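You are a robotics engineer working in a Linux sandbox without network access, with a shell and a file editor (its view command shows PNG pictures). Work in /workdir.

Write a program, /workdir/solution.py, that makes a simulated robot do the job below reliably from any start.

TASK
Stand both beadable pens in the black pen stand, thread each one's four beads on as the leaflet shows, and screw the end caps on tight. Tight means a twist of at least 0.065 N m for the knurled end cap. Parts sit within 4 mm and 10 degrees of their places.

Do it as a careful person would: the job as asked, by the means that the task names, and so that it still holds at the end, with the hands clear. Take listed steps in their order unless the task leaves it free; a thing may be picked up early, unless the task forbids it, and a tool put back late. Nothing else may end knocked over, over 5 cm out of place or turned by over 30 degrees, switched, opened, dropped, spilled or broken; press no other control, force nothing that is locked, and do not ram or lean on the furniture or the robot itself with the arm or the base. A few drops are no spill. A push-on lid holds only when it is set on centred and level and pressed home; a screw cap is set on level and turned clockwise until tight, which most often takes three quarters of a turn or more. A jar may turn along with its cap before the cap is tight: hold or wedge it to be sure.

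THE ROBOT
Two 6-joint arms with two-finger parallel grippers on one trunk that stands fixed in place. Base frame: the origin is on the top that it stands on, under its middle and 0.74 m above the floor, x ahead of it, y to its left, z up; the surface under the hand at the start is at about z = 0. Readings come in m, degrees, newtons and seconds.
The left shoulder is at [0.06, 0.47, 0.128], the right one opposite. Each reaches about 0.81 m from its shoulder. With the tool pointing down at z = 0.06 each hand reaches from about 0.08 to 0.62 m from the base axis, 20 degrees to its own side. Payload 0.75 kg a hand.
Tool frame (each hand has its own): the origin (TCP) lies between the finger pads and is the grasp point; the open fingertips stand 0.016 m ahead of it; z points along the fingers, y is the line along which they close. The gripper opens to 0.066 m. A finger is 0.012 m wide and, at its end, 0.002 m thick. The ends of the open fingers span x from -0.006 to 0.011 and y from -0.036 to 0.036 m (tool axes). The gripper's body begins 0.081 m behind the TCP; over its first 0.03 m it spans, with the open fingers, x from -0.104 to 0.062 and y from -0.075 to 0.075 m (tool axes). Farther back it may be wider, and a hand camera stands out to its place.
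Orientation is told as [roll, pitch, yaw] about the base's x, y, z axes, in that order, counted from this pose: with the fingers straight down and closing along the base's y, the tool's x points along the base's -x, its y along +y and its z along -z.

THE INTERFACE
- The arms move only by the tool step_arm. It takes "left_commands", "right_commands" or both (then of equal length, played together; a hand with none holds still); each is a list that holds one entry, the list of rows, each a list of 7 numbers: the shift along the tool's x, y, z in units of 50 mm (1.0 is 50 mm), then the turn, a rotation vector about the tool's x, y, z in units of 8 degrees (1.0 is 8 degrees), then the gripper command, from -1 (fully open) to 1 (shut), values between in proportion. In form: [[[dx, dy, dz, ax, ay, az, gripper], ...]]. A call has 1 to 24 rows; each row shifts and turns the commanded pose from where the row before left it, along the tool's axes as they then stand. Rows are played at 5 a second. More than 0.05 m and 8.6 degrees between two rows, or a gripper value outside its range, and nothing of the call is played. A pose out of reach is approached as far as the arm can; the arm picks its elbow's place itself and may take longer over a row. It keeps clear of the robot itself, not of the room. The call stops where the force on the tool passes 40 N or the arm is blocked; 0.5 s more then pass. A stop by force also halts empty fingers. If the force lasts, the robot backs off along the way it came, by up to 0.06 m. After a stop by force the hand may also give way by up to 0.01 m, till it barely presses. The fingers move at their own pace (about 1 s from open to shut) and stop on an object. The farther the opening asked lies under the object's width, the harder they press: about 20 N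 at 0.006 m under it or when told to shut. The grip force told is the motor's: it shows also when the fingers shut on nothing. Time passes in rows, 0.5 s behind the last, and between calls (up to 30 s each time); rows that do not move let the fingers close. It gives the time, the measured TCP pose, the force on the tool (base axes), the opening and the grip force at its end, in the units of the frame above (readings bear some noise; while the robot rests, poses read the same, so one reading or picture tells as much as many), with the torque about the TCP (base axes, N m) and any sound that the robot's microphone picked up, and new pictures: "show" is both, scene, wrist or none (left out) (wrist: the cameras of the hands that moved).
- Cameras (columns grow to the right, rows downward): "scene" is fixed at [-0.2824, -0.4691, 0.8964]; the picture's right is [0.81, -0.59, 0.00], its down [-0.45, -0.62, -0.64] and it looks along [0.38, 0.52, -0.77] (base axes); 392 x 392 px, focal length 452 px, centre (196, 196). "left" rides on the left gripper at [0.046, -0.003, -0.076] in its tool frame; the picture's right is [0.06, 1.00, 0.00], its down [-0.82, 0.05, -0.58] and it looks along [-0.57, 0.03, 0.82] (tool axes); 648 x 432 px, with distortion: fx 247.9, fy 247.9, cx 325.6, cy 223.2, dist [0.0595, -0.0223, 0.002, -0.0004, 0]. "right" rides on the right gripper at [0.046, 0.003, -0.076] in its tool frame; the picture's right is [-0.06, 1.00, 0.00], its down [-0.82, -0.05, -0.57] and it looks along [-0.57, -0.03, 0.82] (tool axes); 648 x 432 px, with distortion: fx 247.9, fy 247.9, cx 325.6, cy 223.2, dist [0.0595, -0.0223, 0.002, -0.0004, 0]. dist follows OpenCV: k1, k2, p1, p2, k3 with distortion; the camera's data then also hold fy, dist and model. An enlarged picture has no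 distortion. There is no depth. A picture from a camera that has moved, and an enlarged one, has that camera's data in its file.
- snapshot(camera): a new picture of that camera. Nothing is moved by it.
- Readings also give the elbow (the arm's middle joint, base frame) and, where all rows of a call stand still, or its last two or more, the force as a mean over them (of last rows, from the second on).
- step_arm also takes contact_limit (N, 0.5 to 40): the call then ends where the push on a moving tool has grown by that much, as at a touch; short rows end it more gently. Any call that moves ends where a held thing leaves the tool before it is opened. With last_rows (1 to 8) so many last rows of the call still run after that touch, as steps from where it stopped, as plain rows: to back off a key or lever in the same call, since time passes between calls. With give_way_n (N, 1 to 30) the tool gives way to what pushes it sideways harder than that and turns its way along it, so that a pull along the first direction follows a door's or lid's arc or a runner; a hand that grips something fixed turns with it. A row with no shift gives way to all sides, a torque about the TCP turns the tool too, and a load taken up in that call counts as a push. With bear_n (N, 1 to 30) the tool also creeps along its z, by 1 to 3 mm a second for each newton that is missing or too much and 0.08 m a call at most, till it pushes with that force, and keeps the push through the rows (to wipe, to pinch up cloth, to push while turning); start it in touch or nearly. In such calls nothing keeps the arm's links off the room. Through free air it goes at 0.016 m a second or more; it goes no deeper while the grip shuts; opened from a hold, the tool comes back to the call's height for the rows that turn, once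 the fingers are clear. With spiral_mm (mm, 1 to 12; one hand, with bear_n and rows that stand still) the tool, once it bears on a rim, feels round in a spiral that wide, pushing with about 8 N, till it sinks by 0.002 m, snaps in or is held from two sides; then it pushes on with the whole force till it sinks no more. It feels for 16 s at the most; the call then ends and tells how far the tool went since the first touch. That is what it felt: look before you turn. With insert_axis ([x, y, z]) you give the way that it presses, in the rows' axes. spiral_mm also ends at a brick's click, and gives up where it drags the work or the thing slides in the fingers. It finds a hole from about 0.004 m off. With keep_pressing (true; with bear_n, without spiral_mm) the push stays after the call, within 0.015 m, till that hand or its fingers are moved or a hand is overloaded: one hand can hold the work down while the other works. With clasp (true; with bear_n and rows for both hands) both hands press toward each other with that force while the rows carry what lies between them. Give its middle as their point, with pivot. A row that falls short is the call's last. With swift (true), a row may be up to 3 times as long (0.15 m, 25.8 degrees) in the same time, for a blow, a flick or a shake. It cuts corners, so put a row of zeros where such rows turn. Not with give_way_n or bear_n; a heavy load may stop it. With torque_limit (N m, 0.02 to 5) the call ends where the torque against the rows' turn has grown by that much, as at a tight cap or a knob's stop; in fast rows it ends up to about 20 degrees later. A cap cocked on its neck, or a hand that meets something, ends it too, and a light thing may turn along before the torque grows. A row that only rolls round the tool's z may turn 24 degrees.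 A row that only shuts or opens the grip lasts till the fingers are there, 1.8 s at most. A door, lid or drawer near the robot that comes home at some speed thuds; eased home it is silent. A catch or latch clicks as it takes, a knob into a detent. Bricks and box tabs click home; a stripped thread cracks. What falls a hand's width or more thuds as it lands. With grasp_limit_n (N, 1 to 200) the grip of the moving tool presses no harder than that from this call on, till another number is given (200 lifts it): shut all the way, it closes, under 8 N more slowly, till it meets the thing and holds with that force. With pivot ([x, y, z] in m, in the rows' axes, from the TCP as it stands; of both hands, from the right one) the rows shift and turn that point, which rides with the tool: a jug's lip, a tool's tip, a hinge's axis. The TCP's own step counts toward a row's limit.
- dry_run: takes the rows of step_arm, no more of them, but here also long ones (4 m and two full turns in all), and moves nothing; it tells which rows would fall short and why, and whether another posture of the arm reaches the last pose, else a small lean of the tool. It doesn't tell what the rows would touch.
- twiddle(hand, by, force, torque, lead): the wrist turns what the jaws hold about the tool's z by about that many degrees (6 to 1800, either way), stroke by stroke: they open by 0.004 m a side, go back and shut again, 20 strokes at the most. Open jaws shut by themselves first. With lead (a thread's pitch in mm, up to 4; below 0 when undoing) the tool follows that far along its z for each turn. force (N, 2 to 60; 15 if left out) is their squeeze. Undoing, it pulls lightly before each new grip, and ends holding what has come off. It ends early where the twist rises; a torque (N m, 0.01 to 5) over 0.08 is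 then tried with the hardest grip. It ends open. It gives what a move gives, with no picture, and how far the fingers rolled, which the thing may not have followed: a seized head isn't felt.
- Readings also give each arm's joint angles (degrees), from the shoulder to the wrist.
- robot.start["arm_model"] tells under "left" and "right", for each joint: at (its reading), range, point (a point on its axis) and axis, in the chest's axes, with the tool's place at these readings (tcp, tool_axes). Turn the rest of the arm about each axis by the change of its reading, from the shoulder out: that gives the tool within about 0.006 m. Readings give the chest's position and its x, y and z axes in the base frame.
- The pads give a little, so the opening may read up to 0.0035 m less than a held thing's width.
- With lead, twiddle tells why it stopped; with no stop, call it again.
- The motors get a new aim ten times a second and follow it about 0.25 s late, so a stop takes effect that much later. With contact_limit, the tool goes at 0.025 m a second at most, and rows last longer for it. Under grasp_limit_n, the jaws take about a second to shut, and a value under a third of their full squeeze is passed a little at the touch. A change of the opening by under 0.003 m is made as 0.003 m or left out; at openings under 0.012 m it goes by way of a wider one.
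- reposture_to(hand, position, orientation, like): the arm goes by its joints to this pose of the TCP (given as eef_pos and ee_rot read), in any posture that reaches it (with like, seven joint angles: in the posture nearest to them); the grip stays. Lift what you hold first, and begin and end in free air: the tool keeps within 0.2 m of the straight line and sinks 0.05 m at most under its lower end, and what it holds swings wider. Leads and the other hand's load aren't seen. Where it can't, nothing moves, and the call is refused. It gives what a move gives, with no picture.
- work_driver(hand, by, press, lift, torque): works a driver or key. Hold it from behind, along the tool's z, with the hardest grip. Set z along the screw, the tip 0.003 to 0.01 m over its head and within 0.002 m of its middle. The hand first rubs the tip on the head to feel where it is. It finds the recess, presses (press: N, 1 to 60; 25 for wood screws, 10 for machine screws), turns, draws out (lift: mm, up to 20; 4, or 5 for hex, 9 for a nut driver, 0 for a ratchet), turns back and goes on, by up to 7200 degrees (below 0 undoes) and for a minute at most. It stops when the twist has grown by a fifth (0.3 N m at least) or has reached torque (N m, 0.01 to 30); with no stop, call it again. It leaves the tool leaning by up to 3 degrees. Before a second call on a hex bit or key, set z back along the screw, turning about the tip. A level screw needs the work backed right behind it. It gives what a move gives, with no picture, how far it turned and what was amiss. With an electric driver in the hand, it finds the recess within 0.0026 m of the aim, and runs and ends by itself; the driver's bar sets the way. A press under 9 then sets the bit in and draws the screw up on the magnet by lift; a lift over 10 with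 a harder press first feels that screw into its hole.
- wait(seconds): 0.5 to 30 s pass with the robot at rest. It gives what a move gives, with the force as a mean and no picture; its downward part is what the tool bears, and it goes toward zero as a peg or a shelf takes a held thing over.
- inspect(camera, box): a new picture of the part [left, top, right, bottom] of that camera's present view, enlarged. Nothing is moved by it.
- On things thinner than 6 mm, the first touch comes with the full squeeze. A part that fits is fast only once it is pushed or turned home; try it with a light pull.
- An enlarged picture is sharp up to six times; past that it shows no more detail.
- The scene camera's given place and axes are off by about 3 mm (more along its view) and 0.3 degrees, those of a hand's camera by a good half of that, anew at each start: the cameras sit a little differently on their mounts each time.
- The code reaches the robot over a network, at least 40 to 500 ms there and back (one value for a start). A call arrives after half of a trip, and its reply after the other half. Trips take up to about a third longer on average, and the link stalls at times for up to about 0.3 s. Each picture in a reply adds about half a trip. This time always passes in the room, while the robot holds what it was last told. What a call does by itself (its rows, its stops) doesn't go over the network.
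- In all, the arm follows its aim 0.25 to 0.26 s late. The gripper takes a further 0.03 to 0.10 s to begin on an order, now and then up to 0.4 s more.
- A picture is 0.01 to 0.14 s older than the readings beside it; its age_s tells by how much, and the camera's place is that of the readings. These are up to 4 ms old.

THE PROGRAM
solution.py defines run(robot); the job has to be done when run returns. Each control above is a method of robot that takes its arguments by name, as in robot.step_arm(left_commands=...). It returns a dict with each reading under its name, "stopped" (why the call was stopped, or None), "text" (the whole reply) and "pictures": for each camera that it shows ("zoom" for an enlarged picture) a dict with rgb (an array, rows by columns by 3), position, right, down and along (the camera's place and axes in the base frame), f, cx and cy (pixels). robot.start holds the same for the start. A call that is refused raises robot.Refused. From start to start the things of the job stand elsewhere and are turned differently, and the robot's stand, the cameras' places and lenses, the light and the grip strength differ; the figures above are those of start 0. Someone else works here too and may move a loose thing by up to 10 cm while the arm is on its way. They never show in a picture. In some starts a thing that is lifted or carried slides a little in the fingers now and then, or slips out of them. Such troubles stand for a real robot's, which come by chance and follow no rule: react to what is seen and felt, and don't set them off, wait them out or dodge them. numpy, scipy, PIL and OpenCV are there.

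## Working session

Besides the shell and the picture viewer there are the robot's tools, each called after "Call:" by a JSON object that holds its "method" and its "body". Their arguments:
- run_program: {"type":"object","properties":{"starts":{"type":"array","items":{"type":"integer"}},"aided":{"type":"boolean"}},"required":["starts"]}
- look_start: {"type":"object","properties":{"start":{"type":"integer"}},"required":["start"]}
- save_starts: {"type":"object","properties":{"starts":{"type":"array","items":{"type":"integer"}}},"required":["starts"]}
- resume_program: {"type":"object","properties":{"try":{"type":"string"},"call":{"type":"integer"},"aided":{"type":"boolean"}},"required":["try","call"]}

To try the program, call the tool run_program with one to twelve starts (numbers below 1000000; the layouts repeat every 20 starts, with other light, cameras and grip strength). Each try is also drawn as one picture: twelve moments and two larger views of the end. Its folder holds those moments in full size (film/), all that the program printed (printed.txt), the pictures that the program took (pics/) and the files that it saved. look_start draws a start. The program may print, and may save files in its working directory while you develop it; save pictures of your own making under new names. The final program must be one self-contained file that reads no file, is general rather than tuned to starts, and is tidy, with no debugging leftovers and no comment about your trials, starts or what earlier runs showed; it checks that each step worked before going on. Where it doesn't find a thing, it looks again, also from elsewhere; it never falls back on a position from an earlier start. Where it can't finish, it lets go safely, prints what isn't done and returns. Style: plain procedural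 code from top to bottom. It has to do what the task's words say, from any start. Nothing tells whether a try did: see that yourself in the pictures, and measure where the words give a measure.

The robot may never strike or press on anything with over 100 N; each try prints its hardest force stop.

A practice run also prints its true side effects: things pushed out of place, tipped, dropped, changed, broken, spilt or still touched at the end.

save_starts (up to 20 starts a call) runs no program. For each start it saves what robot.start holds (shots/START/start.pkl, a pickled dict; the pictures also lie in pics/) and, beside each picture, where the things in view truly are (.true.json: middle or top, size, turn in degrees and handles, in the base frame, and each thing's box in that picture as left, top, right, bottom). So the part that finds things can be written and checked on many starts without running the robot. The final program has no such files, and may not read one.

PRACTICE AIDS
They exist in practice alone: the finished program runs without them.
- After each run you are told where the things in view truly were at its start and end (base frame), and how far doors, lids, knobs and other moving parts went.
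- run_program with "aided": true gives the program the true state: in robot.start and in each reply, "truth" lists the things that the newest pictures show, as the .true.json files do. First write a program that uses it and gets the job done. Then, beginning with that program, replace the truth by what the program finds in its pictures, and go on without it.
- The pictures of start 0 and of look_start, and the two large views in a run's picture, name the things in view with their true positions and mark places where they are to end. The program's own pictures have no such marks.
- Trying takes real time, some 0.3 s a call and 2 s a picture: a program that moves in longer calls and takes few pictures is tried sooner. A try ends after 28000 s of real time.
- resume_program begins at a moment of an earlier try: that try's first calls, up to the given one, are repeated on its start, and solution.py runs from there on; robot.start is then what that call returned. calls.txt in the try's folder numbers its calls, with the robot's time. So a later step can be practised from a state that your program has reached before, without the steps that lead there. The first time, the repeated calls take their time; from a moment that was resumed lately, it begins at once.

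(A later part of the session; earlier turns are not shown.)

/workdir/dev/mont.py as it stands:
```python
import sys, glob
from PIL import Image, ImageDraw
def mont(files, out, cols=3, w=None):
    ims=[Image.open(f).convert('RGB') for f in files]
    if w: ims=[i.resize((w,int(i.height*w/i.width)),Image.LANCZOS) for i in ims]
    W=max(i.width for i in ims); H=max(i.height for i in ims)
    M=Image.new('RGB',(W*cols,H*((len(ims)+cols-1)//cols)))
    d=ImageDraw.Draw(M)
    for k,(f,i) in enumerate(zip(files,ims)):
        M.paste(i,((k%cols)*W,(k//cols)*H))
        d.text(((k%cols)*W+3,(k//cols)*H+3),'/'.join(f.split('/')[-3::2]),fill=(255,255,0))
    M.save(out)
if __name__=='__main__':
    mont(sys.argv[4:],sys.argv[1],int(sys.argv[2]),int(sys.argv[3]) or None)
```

```bash
cd /workdir; cat runs/012_start1/printed.txt; cat runs/012_start1/calls.txt | head -80; diff dev/base2.py solution.py
```

```text
held pink beadable pen 0.0109 16.1 {'name': 'pink beadable pen', 'centre': [0.252, 0.183, 0.208], 'size': [0.019, 0.019, 0.136], 'yaw': -90.0, 'tilt': 0, 'foot_top_z': [0.14, 0.276]}
g [ 0.58 -1.94  3.1 ]
[0.4, -1.4, 1.1] {'name': 'pink beadable pen', 'centre': [0.246, 0.024, 0.103], 'size': [0.019, 0.019, 0.136], 'yaw': -86.0, 'tilt': 0, 'foot_top_z': [0.035, 0.171]}
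[0.9, -2.4, 1.9] {'name': 'pink beadable pen', 'centre': [0.244, 0.024, 0.094], 'size': [0.019, 0.019, 0.136], 'yaw': -86.0, 'tilt': 1, 'foot_top_z': [0.026, 0.162]}
[0.4, -2.6, 2.6] {'name': 'pink beadable pen', 'centre': [0.244, 0.024, 0.077], 'size': [0.019, 0.019, 0.136], 'yaw': -86.0, 'tilt': 1, 'foot_top_z': [0.009, 0.145]}
{'name': 'pink beadable pen', 'centre': [0.245, 0.023, 0.076], 'size': [0.019, 0.019, 0.136], 'yaw': -86.0, 'tilt': 0, 'foot_top_z': [0.008, 0.144]} {'name': 'black pen stand', 'centre': [0.248, -0.017, 0.024], 'size': [0.14, 0.056, 0.048], 'yaw': 94.0, 'tilt': 0, 'foot_top_z': [0.0, 0.048]}
held red round bead 0.0 25.3 {'name': 'red round bead', 'centre': [0.224, 0.236, 0.014], 'size': [0.018, 0.018, 0.016], 'yaw': -86.0, 'tilt': 0, 'foot_top_z': [0.006, 0.022]}
g [231.63  81.3  125.94]
Traceback (most recent call last):
  File "solution.py", line 200, in run
    to(robot, L, tip + [off, 0, 0.011], R, g, straight=True, step=0.01)
    ~~^^^^^^^^^^^^^^^^^^^^^^^^^^^^^^^^^^^^^^^^^^^^^^^^^^^^^^^^^^^^^^^^^
  File "solution.py", line 159, in to
    r = go(robot, L, P - R @ G, R, **kw); L['way'] = np.sign(L['q'] - q)
  File "solution.py", line 99, in go
    via = [ik(arm, p0 + (p - p0) * k / n, R0 @ turn(turn_of(R0.T @ R) * k / n)) - arm['offset'] for k in range(1, n)]
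           ~~~~~~~~~~~~~~~~~~~~~~~~~~~~~~~~~~~~~~~~~~~~~~~~~~~~~~~~~~~~~~~~~~~~~^~~~~~~~~~~~~~~
TypeError: unsupported operand type(s) for -: 'NoneType' and 'float'
1 1.6 s step_arm
2 1.6 s snapshot
3 3.0 s step_arm
4 6.0 s step_arm
5 7.5 s step_arm
6 8.5 s step_arm
7 9.5 s step_arm
8 10.4 s step_arm
9 11.4 s step_arm
10 11.4 s snapshot
11 13.4 s step_arm
12 15.2 s step_arm
13 16.6 s step_arm
14 16.6 s snapshot
15 18.2 s step_arm
16 18.2 s snapshot
17 19.0 s step_arm
18 20.0 s step_arm
19 21.0 s step_arm
20 21.9 s step_arm
21 22.9 s step_arm
22 23.8 s step_arm
23 23.9 s snapshot
24 24.0 s inspect
25 26.0 s step_arm
26 26.0 s snapshot
27 27.2 s step_arm
28 27.3 s snapshot
29 28.7 s step_arm
30 28.7 s snapshot
31 29.7 s step_arm
32 31.7 s step_arm
33 31.7 s snapshot
34 31.8 s snapshot
35 31.9 s snapshot
36 33.2 s step_arm
37 35.1 s step_arm
38 37.3 s step_arm
39 38.7 s step_arm
40 39.6 s step_arm
41 40.6 s step_arm
42 41.5 s step_arm
43 42.5 s step_arm
44 43.5 s step_arm
45 43.5 s snapshot
46 44.3 s step_arm
47 46.5 s step_arm
48 48.2 s step_arm
49 48.3 s snapshot
50 50.1 s step_arm
51 50.1 s snapshot
151a152,218
> G = np.array([0.003, 0, 0.010])
> def seen(robot, name, near=None):
>     for cam in ('left', 'scene', 'right'):
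>         t = truth(absorb(robot.snapshot(camera=cam), 'snap'), name, near)
>         if t: return t
> def to(robot, L, P, R, G=G, fine=True, **kw):
>     q = L['q'].copy()
>     r = go(robot, L, P - R @ G, R, **kw); L['way'] = np.sign(L['q'] - q)
>     if fine: trim(robot, L, P, G, tol=0.0007, ztol=0.001, tries=5)
>     return r
> def fetch(robot, L, name, R, w, G=G, near=None, dz=0):
>     P = np.array(seen(robot, name, near)['centre']) + [0, 0, dz]
>     grip(robot, L, w)
>     to(robot, L, np.r_[P[:2], 0.19], R, G, fine=False)
>     to(robot, L, P + [0, 0, 0.03], R, G, straight=True, fine=False)
>     to(robot, L, P, R, G, straight=True, step=0.015)
>     absorb(robot.snapshot(camera='left'), 'pre')
>     r = grip(robot, L, 0.0, grasp_limit_n=15)
>     to(robot, L, P + [0, 0, 0.06], R, G, straight=True, step=0.015, fine=False)
>     to(robot, L, np.r_[P[:2], 0.20], R, G, straight=True, fine=False)
>     print('held', name, L['width'], S['r']['left_gripper_force'], seen(robot, name, near))
> def offset(robot, L, name, near=None):
>     p, R = true_pose(L)
>     return R.T @ (np.array(seen(robot, name, near)['centre']) - p)
> def run(robot):
>     begin(robot)
>     L, Rr = ARMS['left'], ARMS['right']
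>     L['offset'] = rad([2.38, -0.07, -0.7, -5.24, -2.2, 0.01]) * L['sign']
>     go(robot, L, [0.2, 0.1, 0.23], tool(0))
>     fetch(robot, L, 'pink beadable pen', tool(-90), 0.03, dz=-0.008)
>     R = tool(-86)
>     hole = np.array([0.248, -0.017, 0.048]) + turn(Z * rad(4)) @ [0, 0.04, 0]
>     to(robot, L, hole + [0, 0, 0.085], R, fine=False)
>     g = offset(robot, L, 'pink beadable pen'); print('g', g * 1000)
>     to(robot, L, hole + [0, 0, 0.072], R, g, straight=True)
>     zoom_on(robot, L, hole, 200)
>     for z in (0.058, 0.045, 0.027):
>         r = to(robot, L, hole + [0, 0, z], R, g, straight=True, step=0.005, fine=False)
>         print(r['left_force'], seen(robot, 'pink beadable pen'))
>     grip(robot, L, 0.03)
>     to(robot, L, hole + [0, 0, 0.14], R, straight=True, fine=False)
>     pen = seen(robot, 'pink beadable pen'); print(pen, seen(robot, 'black pen stand'))
>     tip = np.r_[pen['centre'][:2], pen['foot_top_z'][1]]
>     for name, off, gz in (('red round bead', 0, 0.010), ('blue round bead', 0.002, 0.010), ('gold spacer bead', 0, 0.0125), ('yellow faceted bead', 0.003, 0.010)):
>         R = tool(-60, -15)
>         fetch(robot, L, name, R, 0.032, np.array([0.003, 0, gz]))
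>         to(robot, L, tip + [0, 0, 0.035], R, fine=False)
>         g = offset(robot, L, name); print('g', g * 1000)
>         to(robot, L, tip + [off, 0, 0.011], R, g, straight=True, step=0.01)
>         zoom_on(robot, L, tip, 140)
>         r = to(robot, L, tip + [off, 0, -0.008], R, g, straight=True, step=0.004, fine=False)
>         zoom_on(robot, L, tip, 140)
>         print('down', r['left_force'], (point_jac(L, L['q'], g)[0] - tip) * 1000, seen(robot, name), seen(robot, 'pink beadable pen'))
>         r = grip(robot, L, 0.03); print(r['text'][-200:] if 'sound' in r['text'] else '')
>         to(robot, L, tip + [0, 0, 0.04], R, straight=True, fine=False)
>         zoom_on(robot, L, tip - [0, 0, 0.04], 200)
>         print('after', seen(robot, name))
>     R = tool(-70)
>     fetch(robot, L, 'knurled end cap', R, 0.03, np.array([0.0, 0, 0.011]), near=np.array([0.16, 0.17]))
>     to(robot, L, tip + [0, 0, 0.035], R, fine=False)
>     g = offset(robot, L, 'knurled end cap', tip); print('g', g * 1000)
>     to(robot, L, tip + [0, 0, 0.010], R, g, straight=True, step=0.01)
>     zoom_on(robot, L, tip, 140)
>     r = to(robot, L, tip + [0, 0, 0.000], R, g, straight=True, step=0.003, fine=False)
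>     print('down', r['left_force'], (point_jac(L, L['q'], g)[0] - tip) * 1000, seen(robot, 'knurled end cap', tip))
>     zoom_on(robot, L, tip, 140)
>     dump()
```

```bash
cd /workdir; ls runs/012_start1 runs/012_start1/pics runs/012_start1/film; cat runs/012_start1/pics/*left.json | tail -30
```

```text
runs/012_start1:
calls.txt
film
film.png
pics
printed.txt
solution.py

runs/012_start1/film:
00_0s.png
01_6s.png
02_11s.png
03_17s.png
04_22s.png
05_27s.png
06_27s.png
07_33s.png
08_39s.png
09_44s.png
10_50s.png
11_50s.png

runs/012_start1/pics:
000_left.json
000_left.png
000_right.json
000_right.png
000_scene.json
000_scene.png
002_left.json
002_left.png
012_left.json
012_left.png
017_left.json
017_left.png
019_left.json
019_left.png
027_left.json
027_left.png
028_zoom.json
028_zoom.png
030_left.json
030_left.png
033_left.json
033_left.png
035_left.json
035_left.png
038_left.json
038_left.png
039_left.json
039_left.png
040_left.json
040_left.png
052_left.json
052_left.png
057_left.json
057_left.png
060_left.json
060_left.png
{"position": [0.301, 0.0531, 0.3035], "right": [-0.051, 0.9985, 0.0195], "down": [0.8252, 0.0311, 0.5639], "along": [0.5624, 0.0449, -0.8256], "f": 247.9, "cx": 325.6, "cy": 223.2, "fy": 247.9, "dist": [0.0595, -0.0223, 0.002, -0.0004, 0], "model": "radial", "age_s": 0.031}{"position": [0.1527, 0.1023, 0.3084], "right": [-0.0934, 0.9955, 0.0147], "down": [0.8674, 0.0741, 0.4919], "along": [0.4887, 0.0587, -0.8705], "f": 247.9, "cx": 325.6, "cy": 223.2, "fy": 247.9, "dist": [0.0595, -0.0223, 0.002, -0.0004, 0], "model": "radial", "age_s": 0.043}{"position": [0.2497, 0.237, 0.1528], "right": [0.9856, 0.1428, -0.0908], "down": [0.169, -0.8036, 0.5706], "along": [0.0085, -0.5777, -0.8162], "f": 247.9, "cx": 325.6, "cy": 223.2, "fy": 247.9, "dist":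 [0.0595, -0.0223, 0.002, -0.0004, 0], "model": "radial", "age_s": 0.042}{"position": [0.2493, 0.2354, 0.2821], "right": [0.9894, 0.1016, -0.1039], "down": [0.1432, -0.8043, 0.5768], "along": [-0.025, -0.5855, -0.8103], "f": 247.9, "cx": 325.6, "cy": 223.2, "fy": 247.9, "dist": [0.0595, -0.0223, 0.002, -0.0004, 0], "model": "radial", "age_s": 0.029}{"position": [0.2431, 0.0732, 0.2157], "right": [0.9809, 0.173, -0.0892], "down": [0.1935, -0.818, 0.5417], "along": [0.0208, -0.5485, -0.8358], "f": 247.9, "cx": 325.6, "cy": 223.2, "fy": 247.9, "dist": [0.0595, -0.0223, 0.002, -0.0004, 0], "model": "radial", "age_s": 0.041}{"position": [0.2435, 0.0779, 0.1964], "right": [0.9762, 0.1895, -0.1056], "down": [0.2159, -0.8006, 0.5589], "along": [0.0214, -0.5683, -0.8225], "f": 247.9, "cx": 325.6, "cy": 223.2, "fy": 247.9, "dist": [0.0595, -0.0223, 0.002, -0.0004, 0], "model": "radial", "age_s": 0.043}{"position": [0.2435, 0.0774, 0.1793], "right": [0.9783, 0.1834, -0.0961], "down": [0.2057, -0.8089, 0.5508], "along": [0.0232, -0.5586, -0.8291], "f": 247.9, "cx": 325.6, "cy": 223.2, "fy": 247.9, "dist": [0.0595, -0.0223, 0.002, -0.0004, 0], "model": "radial", "age_s": 0.037}{"position": [0.2421, 0.0775, 0.1702], "right": [0.9767, 0.1904, -0.0996], "down": [0.2133, -0.8041, 0.5548], "along": [0.0255, -0.5631, -0.826], "f": 247.9, "cx": 325.6, "cy": 223.2, "fy": 247.9, "dist": [0.0595, -0.0223, 0.002, -0.0004, 0], "model": "radial", "age_s": 0.047}{"position": [0.2422, 0.077, 0.153], "right": [0.9761, 0.1943, -0.0974], "down": [0.2154, -0.8044, 0.5536], "along": [0.0292, -0.5614, -0.8271], "f": 247.9, "cx": 325.6, "cy": 223.2, "fy": 247.9, "dist": [0.0595, -0.0223, 0.002, -0.0004, 0], "model": "radial", "age_s": 0.025}{"position": [0.2426, 0.0722, 0.2594], "right": [0.9794, 0.1669,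 -0.1137], "down": [0.2018, -0.828, 0.5231], "along": [-0.0069, -0.5353, -0.8446], "f": 247.9, "cx": 325.6, "cy": 223.2, "fy": 247.9, "dist": [0.0595, -0.0223, 0.002, -0.0004, 0], "model": "radial", "age_s": 0.045}{"position": [0.2426, 0.0722, 0.2597], "right": [0.9794, 0.1668, -0.1137], "down": [0.2017, -0.8281, 0.5231], "along": [-0.0069, -0.5353, -0.8447], "f": 247.9, "cx": 325.6, "cy": 223.2, "fy": 247.9, "dist": [0.0595, -0.0223, 0.002, -0.0004, 0], "model": "radial", "age_s": 0.035}{"position": [0.2426, 0.0722, 0.2597], "right": [0.9794, 0.1668, -0.1137], "down": [0.2017, -0.828, 0.5231], "along": [-0.0069, -0.5353, -0.8446], "f": 247.9, "cx": 325.6, "cy": 223.2, "fy": 247.9, "dist": [0.0595, -0.0223, 0.002, -0.0004, 0], "model": "radial", "age_s": 0.049}{"position": [0.1865, 0.2958, 0.0879], "right": [0.7659, 0.6362, -0.0926], "down": [0.4877, -0.4811, 0.7284], "along": [0.4189, -0.6032, -0.6788], "f": 247.9, "cx": 325.6, "cy": 223.2, "fy": 247.9, "dist": [0.0595, -0.0223, 0.002, -0.0004, 0], "model": "radial", "age_s": 0.027}{"position": [0.1814, 0.2987, 0.2719], "right": [0.8057, 0.5819, -0.1108], "down": [0.4504, -0.4802, 0.7527], "along": [0.3848, -0.6564, -0.649], "f": 247.9, "cx": 325.6, "cy": 223.2, "fy": 247.9, "dist": [0.0595, -0.0223, 0.002, -0.0004, 0], "model": "radial", "age_s": 0.026}{"position": [0.2083, 0.0846, 0.2485], "right": [0.8072, 0.5882, -0.05], "down": [0.4409, -0.5444, 0.7137], "along": [0.3925, -0.5981, -0.6987], "f": 247.9, "cx": 325.6, "cy": 223.2, "fy": 247.9, "dist": [0.0595, -0.0223, 0.002, -0.0004, 0], "model": "radial", "age_s": 0.039}
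```

```bash
cd /workdir; python3 dev/mont.py tmp/m.png 2 648 runs/012_start1/pics/017_left.png runs/012_start1/pics/028_zoom.png runs/012_start1/pics/052_left.png runs/012_start1/pics/057_left.png
```

```text
(no output)
```

View /workdir/tmp/m.png

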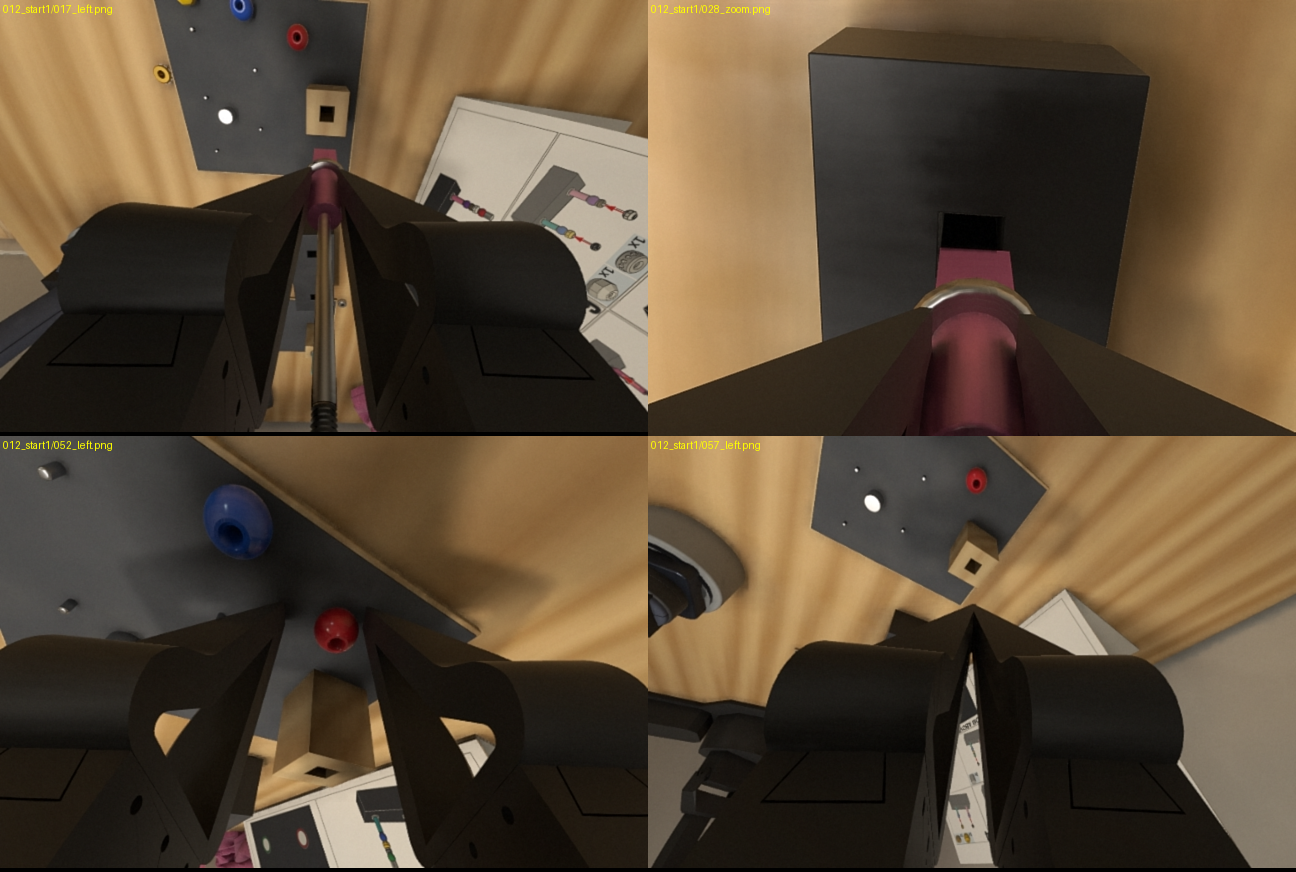

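View /workdir/runs/012_start1/film.png

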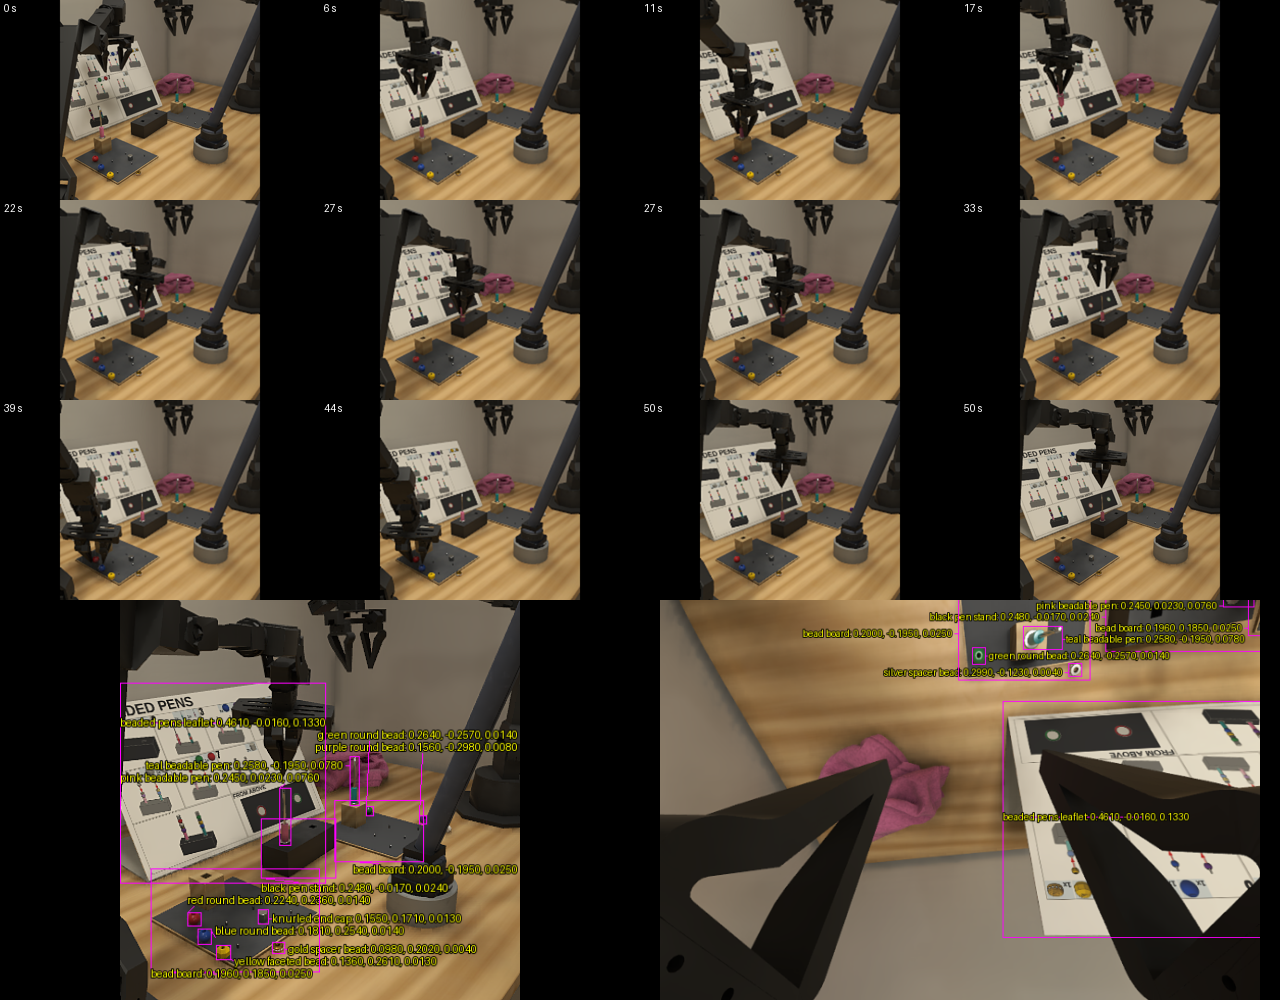

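```bash
cd /workdir; for d in runs/*; do echo $d $(ls $d/pics | grep -c zoom.png) $(ls $d/pics | grep -c png); done; cat dev/calib.py dev/calib2.py dev/fing.py; cat dev/mont.py; cat shots/1/pics/*left.true.json | head -c 1500
```

```text
runs/002_start1 0 3
runs/003_start1 2 8
runs/004_start1 3 7
runs/005_start1 0 3
runs/006_start1 9 17
runs/007_start1 0 3
runs/008_start1 6 45
runs/008_start21 6 45
runs/009_start1 2 15
runs/010_start2 0 3
runs/011_start1 36 75
runs/012_start1 1 18
import sys,pickle; sys.path.insert(0,'dev')
from base1 import *
from scipy import ndimage as ndi, optimize as opt
def undist(c):
    K=np.array([[c['f'],0,c['cx']],[0,c.get('fy',c['f']),c['cy']],[0,0,1.]])
    im=c['rgb']
    if 'dist' in c: im=cv2.undistort(im,K,np.array(c['dist'],float))
    R=np.stack([c['right'],c['down'],c['along']],1); U,_,V=np.linalg.svd(R)
    return dict(im=im,K=K,R=U@V,p=np.array(c['position']))
def proj(c,P,R=None,p=None):
    X=(np.atleast_2d(P)-(c['p'] if p is None else p))@(c['R'] if R is None else R)
    return X[:,:2]/np.maximum(X[:,2:],1e-3)*[c['K'][0,0],c['K'][1,1]]+c['K'][:2,2]
def rect_edges(cx,cy,z,lx,ly,yaw,step=0.004,sides=(0,1,2,3)):
    Rz=rv([0,0,yaw]); C=np.array([[-1,-1,0],[1,-1,0],[1,1,0],[-1,1,0]])*[lx/2,ly/2,0]@Rz.T+[cx,cy,z]
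    P=[];N=[]
    for i in sides:
        a,b=C[i],C[(i+1)%4]; L=np.linalg.norm(b-a); n=max(3,int(L/step))
        for t in (np.arange(n)+.5)/n: P.append(a+(b-a)*t); N.append(np.r_[(b-a)/L])
    return np.array(P),np.array(N)
def model(g):
    E=[rect_edges(0.2,0.185,0.006,g[0],g[1],0),rect_edges(0.2,-0.195,0.006,g[0],g[1],0),rect_edges(g[2],g[3],0.048,0.056,0.14,g[4],0.003)]
    return np.vstack([e[0] for e in E]),np.vstack([e[1] for e in E])
def moved(c,x): return rv(x[3:])@c['R'], c['p']+x[:3]
def normals(c,P,T,x):
    R,p=moved(c,x); uv=proj(c,P,R,p); out=proj(c,P+np.cross(T,[0,0,1])*1e-4,R,p)-uv; t=proj(c,P+T*1e-4,R,p)-uv
    n=np.stack([t[:,1],-t[:,0]],1); n/=np.linalg.norm(n,axis=1)[:,None]+1e-12; n*=np.sign((n*out).sum(1))[:,None]
    return uv,n
def samp(im,uv): return ndi.map_coordinates(im,[uv[...,1],uv[...,0]],order=1,mode='nearest')
def fit(c,mask,g):
    P,T=model(g)
    G=np.log(c['im'][...,0].astype(float)+15)
    x=np.zeros(6)
    Gs=cv2.GaussianBlur(G,(0,0),2.5)
    def ok(uv): return (uv[:,0]>4)&(uv[:,0]<643)&(uv[:,1]>4)&(uv[:,1]<427)&(samp(mask,uv)<0.01)
    best=None
    for a in np.radians(np.arange(-8,8.1,2)):
        uv,n=normals(c,P,T,np.r_[0,0,0,c['R'][:,2]*a])
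        for du in range(-36,37,3):
            for dv in range(-36,37,3):
                u=uv+[du,dv];k=ok(u)
                s=np.clip(samp(Gs,u[k]+n[k]*3)-samp(Gs,u[k]-n[k]*3),-.2,.5).sum()
                if best is None or s>best[0]: best=(s,a,du,dv)
    _,a,du,dv=best
    x[3:]=c['R']@np.array([dv/260,-du/280,a])
    for rad in (10,7,5,3,2,2):
        uv,n=normals(c,P,T,x); k=ok(uv)
        s=np.arange(-rad,rad+.01,.25)
        G1=cv2.GaussianBlur(c['im'][...,0].astype(float),(0,0),0.6)
        pr=samp(G1,uv[:,None]+n[:,None]*(s[None,:,None]+.5))-samp(G1,uv[:,None]+n[:,None]*(s[None,:,None]-.5))
        j=pr.argmax(1); k&=(pr.max(1)>8)&(j>0)&(j<len(s)-1)
        Q=uv+n*s[j][:,None]
        f=lambda x:np.r_[((proj(c,P[k],*moved(c,x))-Q[k])*n[k]).sum(1),x[:3]*30]
        r=opt.least_squares(f,x,loss='cauchy',f_scale=max(.3,rad/6),x_scale=[.003]*3+[.01]*3);x=r.x
    inl=np.abs(r.fun[:-3])<.7
    cov=np.linalg.inv(r.jac.T@r.jac)*.3**2
    return x,inl.sum(),k.sum(),np.sqrt(np.diag(cov)),(np.where(k)[0][inl],Q[k][inl],n[k][inl])
if __name__=='__main__':
  out={}
  for run in ['008_start1','008_start21']:
    L=pickle.load(open(f'runs/{run}/log.pkl','rb'))
    for h in ('left','right'):
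        C=[(r,undist(r['pictures'][h])) for t,r,_ in L if t=='cal' and h in r['pictures']]
        mx=np.max([c['im'].max(2) for r,c in C],0); mask=cv2.dilate(((np.median([c['im'].max(2) for r,c in C],0)<50)&(np.arange(432)[:,None]>150)).astype(np.uint8),np.ones((9,9))).astype(float)
        if h=='right': C=C[:11]
        for i,(r,c) in enumerate(C):
            g=[0.178,0.158,0.248,-0.017,np.radians(4)]
            x,a,b,sd,obs=fit(c,mask,g)
            print(run,h,i,r[h+'_joint angles'],'d',x[:3]*1000,np.degrees(x[3:]),a,b,'sd',(sd[:3]*1000).max().round(1))
            out[run,h,i]=(r,c,x,obs,a,b,sd,L[0][1])
            im=c['im'].copy()
            for u in proj(c,model(g)[0],*moved(c,x)): 
                if np.abs(u).max()<1000: cv2.circle(im,tuple(np.round(u).astype(int)),1,(0,255,0),-1)
            cv2.imwrite(f'tmp/cal_{run}_{h}_{i:02d}.png',im[...,::-1])
  pickle.dump(out,open('tmp/cal.pkl','wb'))
import sys,pickle; sys.path.insert(0,'dev')
from calib import *
D=pickle.load(open('tmp/cal.pkl','rb'))
def box_sil(c,R,p,cx,cy,yaw,lx,ly,lz):
    Rz=rv([0,0,yaw]); C=np.array([[-1,-1,0],[1,-1,0],[1,1,0],[-1,1,0]])*[lx/2,ly/2,0]@Rz.T+[cx,cy,0]
    vis=[np.dot(np.cross(C[(i+1)%4]-C[i],[0,0,1]),p-C[i])>0 for i in range(4)]
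    out=[]
    for i in range(4): out.append((i,0 if vis[i] else 1))
    return out
def geom(g,which):
    E=[rect_edges(0.2,0.185,0.006,0.178+g[0],0.158+g[1],0,sides=range(4)),rect_edges(0.2,-0.195,0.006,0.178+g[0],0.158+g[1],0)]
    E=[(np.array(e[0]),np.array(e[1])) for e in E]
    return np.vstack([e[0] for e in E]),np.vstack([e[1] for e in E])
def model2(g):
    P0,T0=rect_edges(0,0,0,0.178,0.158,0,0.003)
    P0=P0*[1+g[0]/0.178,1+g[1]/0.158,1]
    Ps=[P0+[0.2,0.185,0.006],P0+[0.2,-0.195,0.006]];Ts=[T0,T0]
    Rz=rv([0,0,np.radians(4)+g[4]])
    for s in (-1,1):
        P1,T1=rect_edges(0,0,0,0.012,0.012,0,0.002)
        Ps.append((P1*(1+g[5]/0.012)+[0,s*(0.035+g[6]),0])@Rz.T+[0.248+g[2],-0.017+g[3],0.048]);Ts.append(T1@Rz.T)
    return np.vstack(Ps),np.vstack(Ts)
def grav(A,q):
    p,R,J=fk(A,q,True)
    pm=p-R[:,2]*0.12
    t=(J[:3]+np.cross(J[3:].T,pm-p).T)[2]*-1
    return t
def campose(A,r,c,h,x):
    q=ik(A,np.array(r[h+'_eef_pos']),rot_of(r[h+'_ee_rot']),np.radians(np.array(r[h+'_joint angles'])[IDX]))
    p,R=fk(A,q); return q,R.T@c['R'],R.T@(c['p']-p),grav(A,q)
def truecam(A,k,x):
    q,Rc,pc,t=k
    p,R=fk(A,q+x[:6]+np.r_[0,x[12:16],0]*t)
    return R@rv(x[9:12])@Rc,p+R@(pc+x[6:9])
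def assoc(c,mask,R,p,g,rad):
    P,T=model2(g); cc=dict(c,R=R,p=p)
    uv,n=normals(cc,P,T,np.zeros(6))
    k=(uv[:,0]>12)&(uv[:,0]<635)&(uv[:,1]>12)&(uv[:,1]<420)&(samp(mask,uv)<0.01)
    s=np.arange(-rad,rad+.01,.1)
    G1=cv2.GaussianBlur(c['im'][...,0].astype(float),(0,0),0.6)
    pr=samp(G1,uv[:,None]+n[:,None]*(s[None,:,None]+.7))-samp(G1,uv[:,None]+n[:,None]*(s[None,:,None]-.7))
    j=pr.argmax(1); k&=(pr.max(1)>8)&(j>0)&(j<len(s)-1)
    return k,(uv+n*s[j][:,None])[k],n[k]
for run in ['008_start1','008_start21']:
  for h in ('left','right'):
    K=[k for k in D if k[:2]==(run,h) and not (h=='right' and k[2]>9)]
    A=make_arm(D[K[0]][7],h)
    C=[D[k][1] for k in K]
    mask=cv2.dilate(((np.median([c['im'].max(2) for c in C],0)<50)&(np.arange(432)[:,None]>150)).astype(np.uint8),np.ones((9,9))).astype(float)
    kin=[campose(A,D[k][0],D[k][1],h,None) for k in K]
    def f0(x):
        o=[]
        for k,ki in zip(K,kin):
            R,p=truecam(A,ki,x); Rt,pt=moved(D[k][1],D[k][2]); o+=list((p-pt)/0.002)+list(logR(R@Rt.T)/0.008)
        return np.r_[o,x[:6]/0.1,x[6:9]/0.002,x[9:12]/0.004,x[12:16]/0.1]
    x=opt.least_squares(f0,np.zeros(16),loss='cauchy',x_scale=0.01).x
    z=np.r_[x,np.zeros(7)]
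    for rad in (6,4,3,2,2):
        O=[assoc(c,mask,*truecam(A,ki,z),z[16:],rad) for c,ki in zip(C,kin)]
        def f(z):
            P,T=model2(z[16:]);o=[]
            for c,ki,(k,Q,n) in zip(C,kin,O): o.append(((proj(c,P[k],*truecam(A,ki,z))-Q)*n).sum(1))
            return np.r_[np.concatenate(o),z[6:9]/0.002,z[9:12]/0.004,z[12:16]/0.1]
        r=opt.least_squares(f,z,loss='cauchy',f_scale=.5,x_scale=0.01,max_nfev=15);z=r.x
    print(run,h,'off',np.degrees(z[:6]),'cam',z[6:9]*1000,np.degrees(z[9:12]),'comp',np.degrees(z[12:16]),'geom',z[16:]*1000,'med',np.median(np.abs(r.fun)).round(2))
    P,T=model2(z[16:])
    for kk,c,ki in zip(K,C,kin):
        R,p=truecam(A,ki,z); cc=dict(c,R=R,p=p); y=np.zeros(6)
        for rad in (4,2,1.5):
            k,Q,n=assoc(c,mask,*moved(cc,y),z[16:],rad)
            r=opt.least_squares(lambda y:np.r_[((proj(c,P[k],*moved(cc,y))-Q)*n).sum(1),y[:3]*100],y,loss='cauchy',f_scale=.3,x_scale=.01);y=r.x
        if run=='008_start1':print('   ',kk[2],y[:3]*1000,np.degrees(y[3:]),k.sum(),np.median(np.abs(r.fun)).round(2))
import sys,pickle; sys.path.insert(0,'dev')
from calib import *
for run in ['008_start1','008_start21']:
    L=pickle.load(open(f'runs/{run}/log.pkl','rb'))
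    rays=[]
    for t,r,_ in L:
        if 'right_eef_pos' in r: last=r
        if t=='fz':
            c=undist(r['pictures']['zoom']); w=last['right_grip_width']
            p,R=np.array(last['right_eef_pos']),rot_of(last['right_ee_rot'])
            pc=R.T@(c['p']-p); Rc=R.T@c['R']
            if w<0.004: continue
            m=cv2.resize(c['im'][...,0],None,fx=4,fy=4,interpolation=cv2.INTER_CUBIC)<105
            n,lab,st,_=cv2.connectedComponentsWithStats(m.astype(np.uint8))
            res=[]
            for side,pt in ((-1,(300*4,3)),(1,(300*4,645*4))):
                cs,_=cv2.findContours((lab==lab[pt]).astype(np.uint8),cv2.RETR_EXTERNAL,cv2.CHAIN_APPROX_NONE)
                ap=(cv2.approxPolyDP(max(cs,key=len),4,True)[:,0]+.5)/4-.5
                ap=ap[(ap[:,1]<270)&(ap[:,0]>3)&(ap[:,0]<644)]
                d=np.c_[(ap-c['K'][:2,2])/c['K'][0,0],np.ones(len(ap))]@Rc.T
                X=pc+d*((side*w/2-pc[1])/d[:,1])[:,None]
                Z=pc+d*((0.016-pc[2])/d[:,2])[:,None]
                print(run,w,side,'z=16:',(Z*1000).round(1).tolist())
    print(pc,Rc)
import sys, glob
from PIL import Image, ImageDraw
def mont(files, out, cols=3, w=None):
    ims=[Image.open(f).convert('RGB') for f in files]
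    if w: ims=[i.resize((w,int(i.height*w/i.width)),Image.LANCZOS) for i in ims]
    W=max(i.width for i in ims); H=max(i.height for i in ims)
    M=Image.new('RGB',(W*cols,H*((len(ims)+cols-1)//cols)))
    d=ImageDraw.Draw(M)
    for k,(f,i) in enumerate(zip(files,ims)):
        M.paste(i,((k%cols)*W,(k//cols)*H))
        d.text(((k%cols)*W+3,(k//cols)*H+3),'/'.join(f.split('/')[-3::2]),fill=(255,255,0))
    M.save(out)
if __name__=='__main__':
    mont(sys.argv[4:],sys.argv[1],int(sys.argv[2]),int(sys.argv[3]) or None)
{"time_s": 0.0, "things": [{"name": "black pen stand", "centre": [0.248, -0.017, 0.024], "size": [0.14, 0.056, 0.048], "yaw": 94.0, "tilt": 0, "foot_top_z": [0.0, 0.048]}, {"name": "pink beadable pen", "centre": [0.258, 0.185, 0.078], "size": [0.019, 0.019, 0.136], "yaw": -90.0, "tilt": 0, "foot_top_z": [0.01, 0.146]}, {"name": "purple round bead", "centre": [0.156, -0.298, 0.008], "size": [0.018, 0.018, 0.016], "yaw": 25.0, "tilt": 132, "foot_top_z": [-0.006, 0.022]}, {"name": "gold spacer bead", "centre": [0.101, 0.202, 0.004], "size": [0.015, 0.015, 0.008], "yaw": -1.0, "tilt": 0, "foot_top_z": [0.0, 0.008]}, {"name": "red round bead", "centre": [0.23, 0.237, 0.014], "size": [0.018, 0.018, 0.016], "yaw": -86.0, "tilt": 0, "foot_top_z": [0.006, 0.022]}, {"name": "teal beadable pen", "centre": [0.258, -0.195, 0.078], "size": [0.019, 0.019, 0.136], "yaw": -90.0, "tilt": 0, "foot_top_z": [0.01, 0.146]}, {"name": "blue round bead", "centre": [0.185, 0.254, 0.014], "size": [0.018, 0.018, 0.016], "yaw": -121.0, "tilt": 0, "foot_top_z": [0.006, 0.022]}, {"name": "yellow faceted bead", "centre": [0.141, 0.261, 0.013], "size": [0.018, 0.018, 0.014], "yaw": 75.0, "tilt": 0, "foot_top_z": [0.006, 0.02]}, {"name": "silver spacer bead", "centre": [0.299, -0.123, 0.004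], "size": [0.015, 0.015, 0.008], "yaw": 13.0, "tilt": 0, "foot_top_z": [0.0, 0.008], "box": [103, -6, 127, 19]}, {"name": "green round bead", "centre": [0.264, -0.257, 0.014], "size": [0.018, 0.018, 0.016], "yaw": 162.0, "
```

```bash
cd /workdir; python3 dev/mont.py tmp/m.png 5 390 $(for i in $(seq 0 19); do ls shots/$i/pics/*right.png; done); python3 - <<'E'
import json,glob
for s in range(20):
    T=json.load(open(glob.glob(f'shots/{s}/pics/*scene.true.json')[0]))['things']
    o=[]
    for t in T:
        n=t['name']
        if 'leaflet' in n or 'stand' in n or ('board' in n and t['centre'][1]>0): o.append(f"{n.split()[-1]} {t['centre'][0]:.3f},{t['centre'][1]:.3f},{t['yaw']:.0f}")
    print(s,len(T),sorted(o), [f"{t['name'].split()[0]}:{t['tilt']}" for t in T if t.get('tilt',0)>3])
E
```

```text
0 14 ['board 0.100,0.185,-90', 'stand 0.121,0.001,-95'] []
1 15 ['board 0.200,0.185,-90', 'leaflet 0.461,-0.016,-94', 'stand 0.248,-0.017,94'] ['purple:132']
2 16 ['board 0.200,0.185,-90', 'leaflet 0.466,0.079,-94', 'stand 0.218,-0.021,-91'] ['yellow:180']
3 16 ['leaflet 0.397,-0.183,-98', 'stand 0.157,-0.042,-101'] ['green:90']
4 16 ['board 0.250,0.135,-90', 'leaflet 0.505,-0.024,-83', 'stand 0.265,-0.040,-84'] ['knurled:88', 'knurled:90']
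5 16 ['leaflet 0.454,-0.147,-97', 'stand 0.227,-0.051,-76'] ['yellow:180', 'knurled:90', 'knurled:90']
6 16 ['board 0.200,0.185,-90', 'leaflet 0.432,-0.111,-93', 'stand 0.221,-0.011,-87'] ['knurled:90']
7 16 ['board 0.150,0.185,-90', 'leaflet 0.429,-0.057,-89', 'stand 0.157,0.002,-88'] ['purple:71', 'blue:180', 'green:48']
8 16 ['board 0.200,0.185,-90', 'leaflet 0.460,0.044,-79', 'stand 0.222,-0.006,-87'] ['purple:90', 'blue:109']
9 7 ['board 0.150,0.185,-90', 'stand 0.177,0.004,-99'] []
10 16 ['leaflet 0.443,-0.163,-90', 'stand 0.246,-0.069,112'] ['knurled:90']
11 16 ['stand 0.214,-0.047,-88'] []
12 16 ['board 0.200,0.185,-90', 'leaflet 0.476,0.054,-95', 'stand 0.215,-0.001,-94'] ['gold:41', 'white:51']
13 12 ['board 0.200,0.185,-90', 'leaflet 0.479,-0.057,-94', 'stand 0.228,-0.003,-98'] ['red:109', 'yellow:180']
14 16 ['board 0.200,0.185,-90', 'leaflet 0.455,-0.001,-78', 'stand 0.256,-0.022,-105'] ['gold:37', 'white:51', 'red:90']
15 16 ['board 0.300,0.185,-90', 'leaflet 0.560,-0.104,-103', 'stand 0.300,0.010,-88'] ['gold:50', 'silver:38', 'knurled:90']
16 16 ['stand 0.228,-0.112,-84'] ['white:180', 'red:132', 'yellow:90']
17 16 ['board 0.200,0.185,-90', 'leaflet 0.475,-0.067,-102', 'stand 0.232,0.002,-76'] ['red:90', 'knurled:90']
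18 9 ['leaflet 0.349,0.098,-89', 'stand 0.128,-0.018,-81'] ['red:109', 'blue:71']
19 16 ['board 0.200,0.185,-90', 'leaflet 0.480,-0.013,-96', 'stand 0.198,0.012,-89'] ['white:180', 'yellow:51']
```

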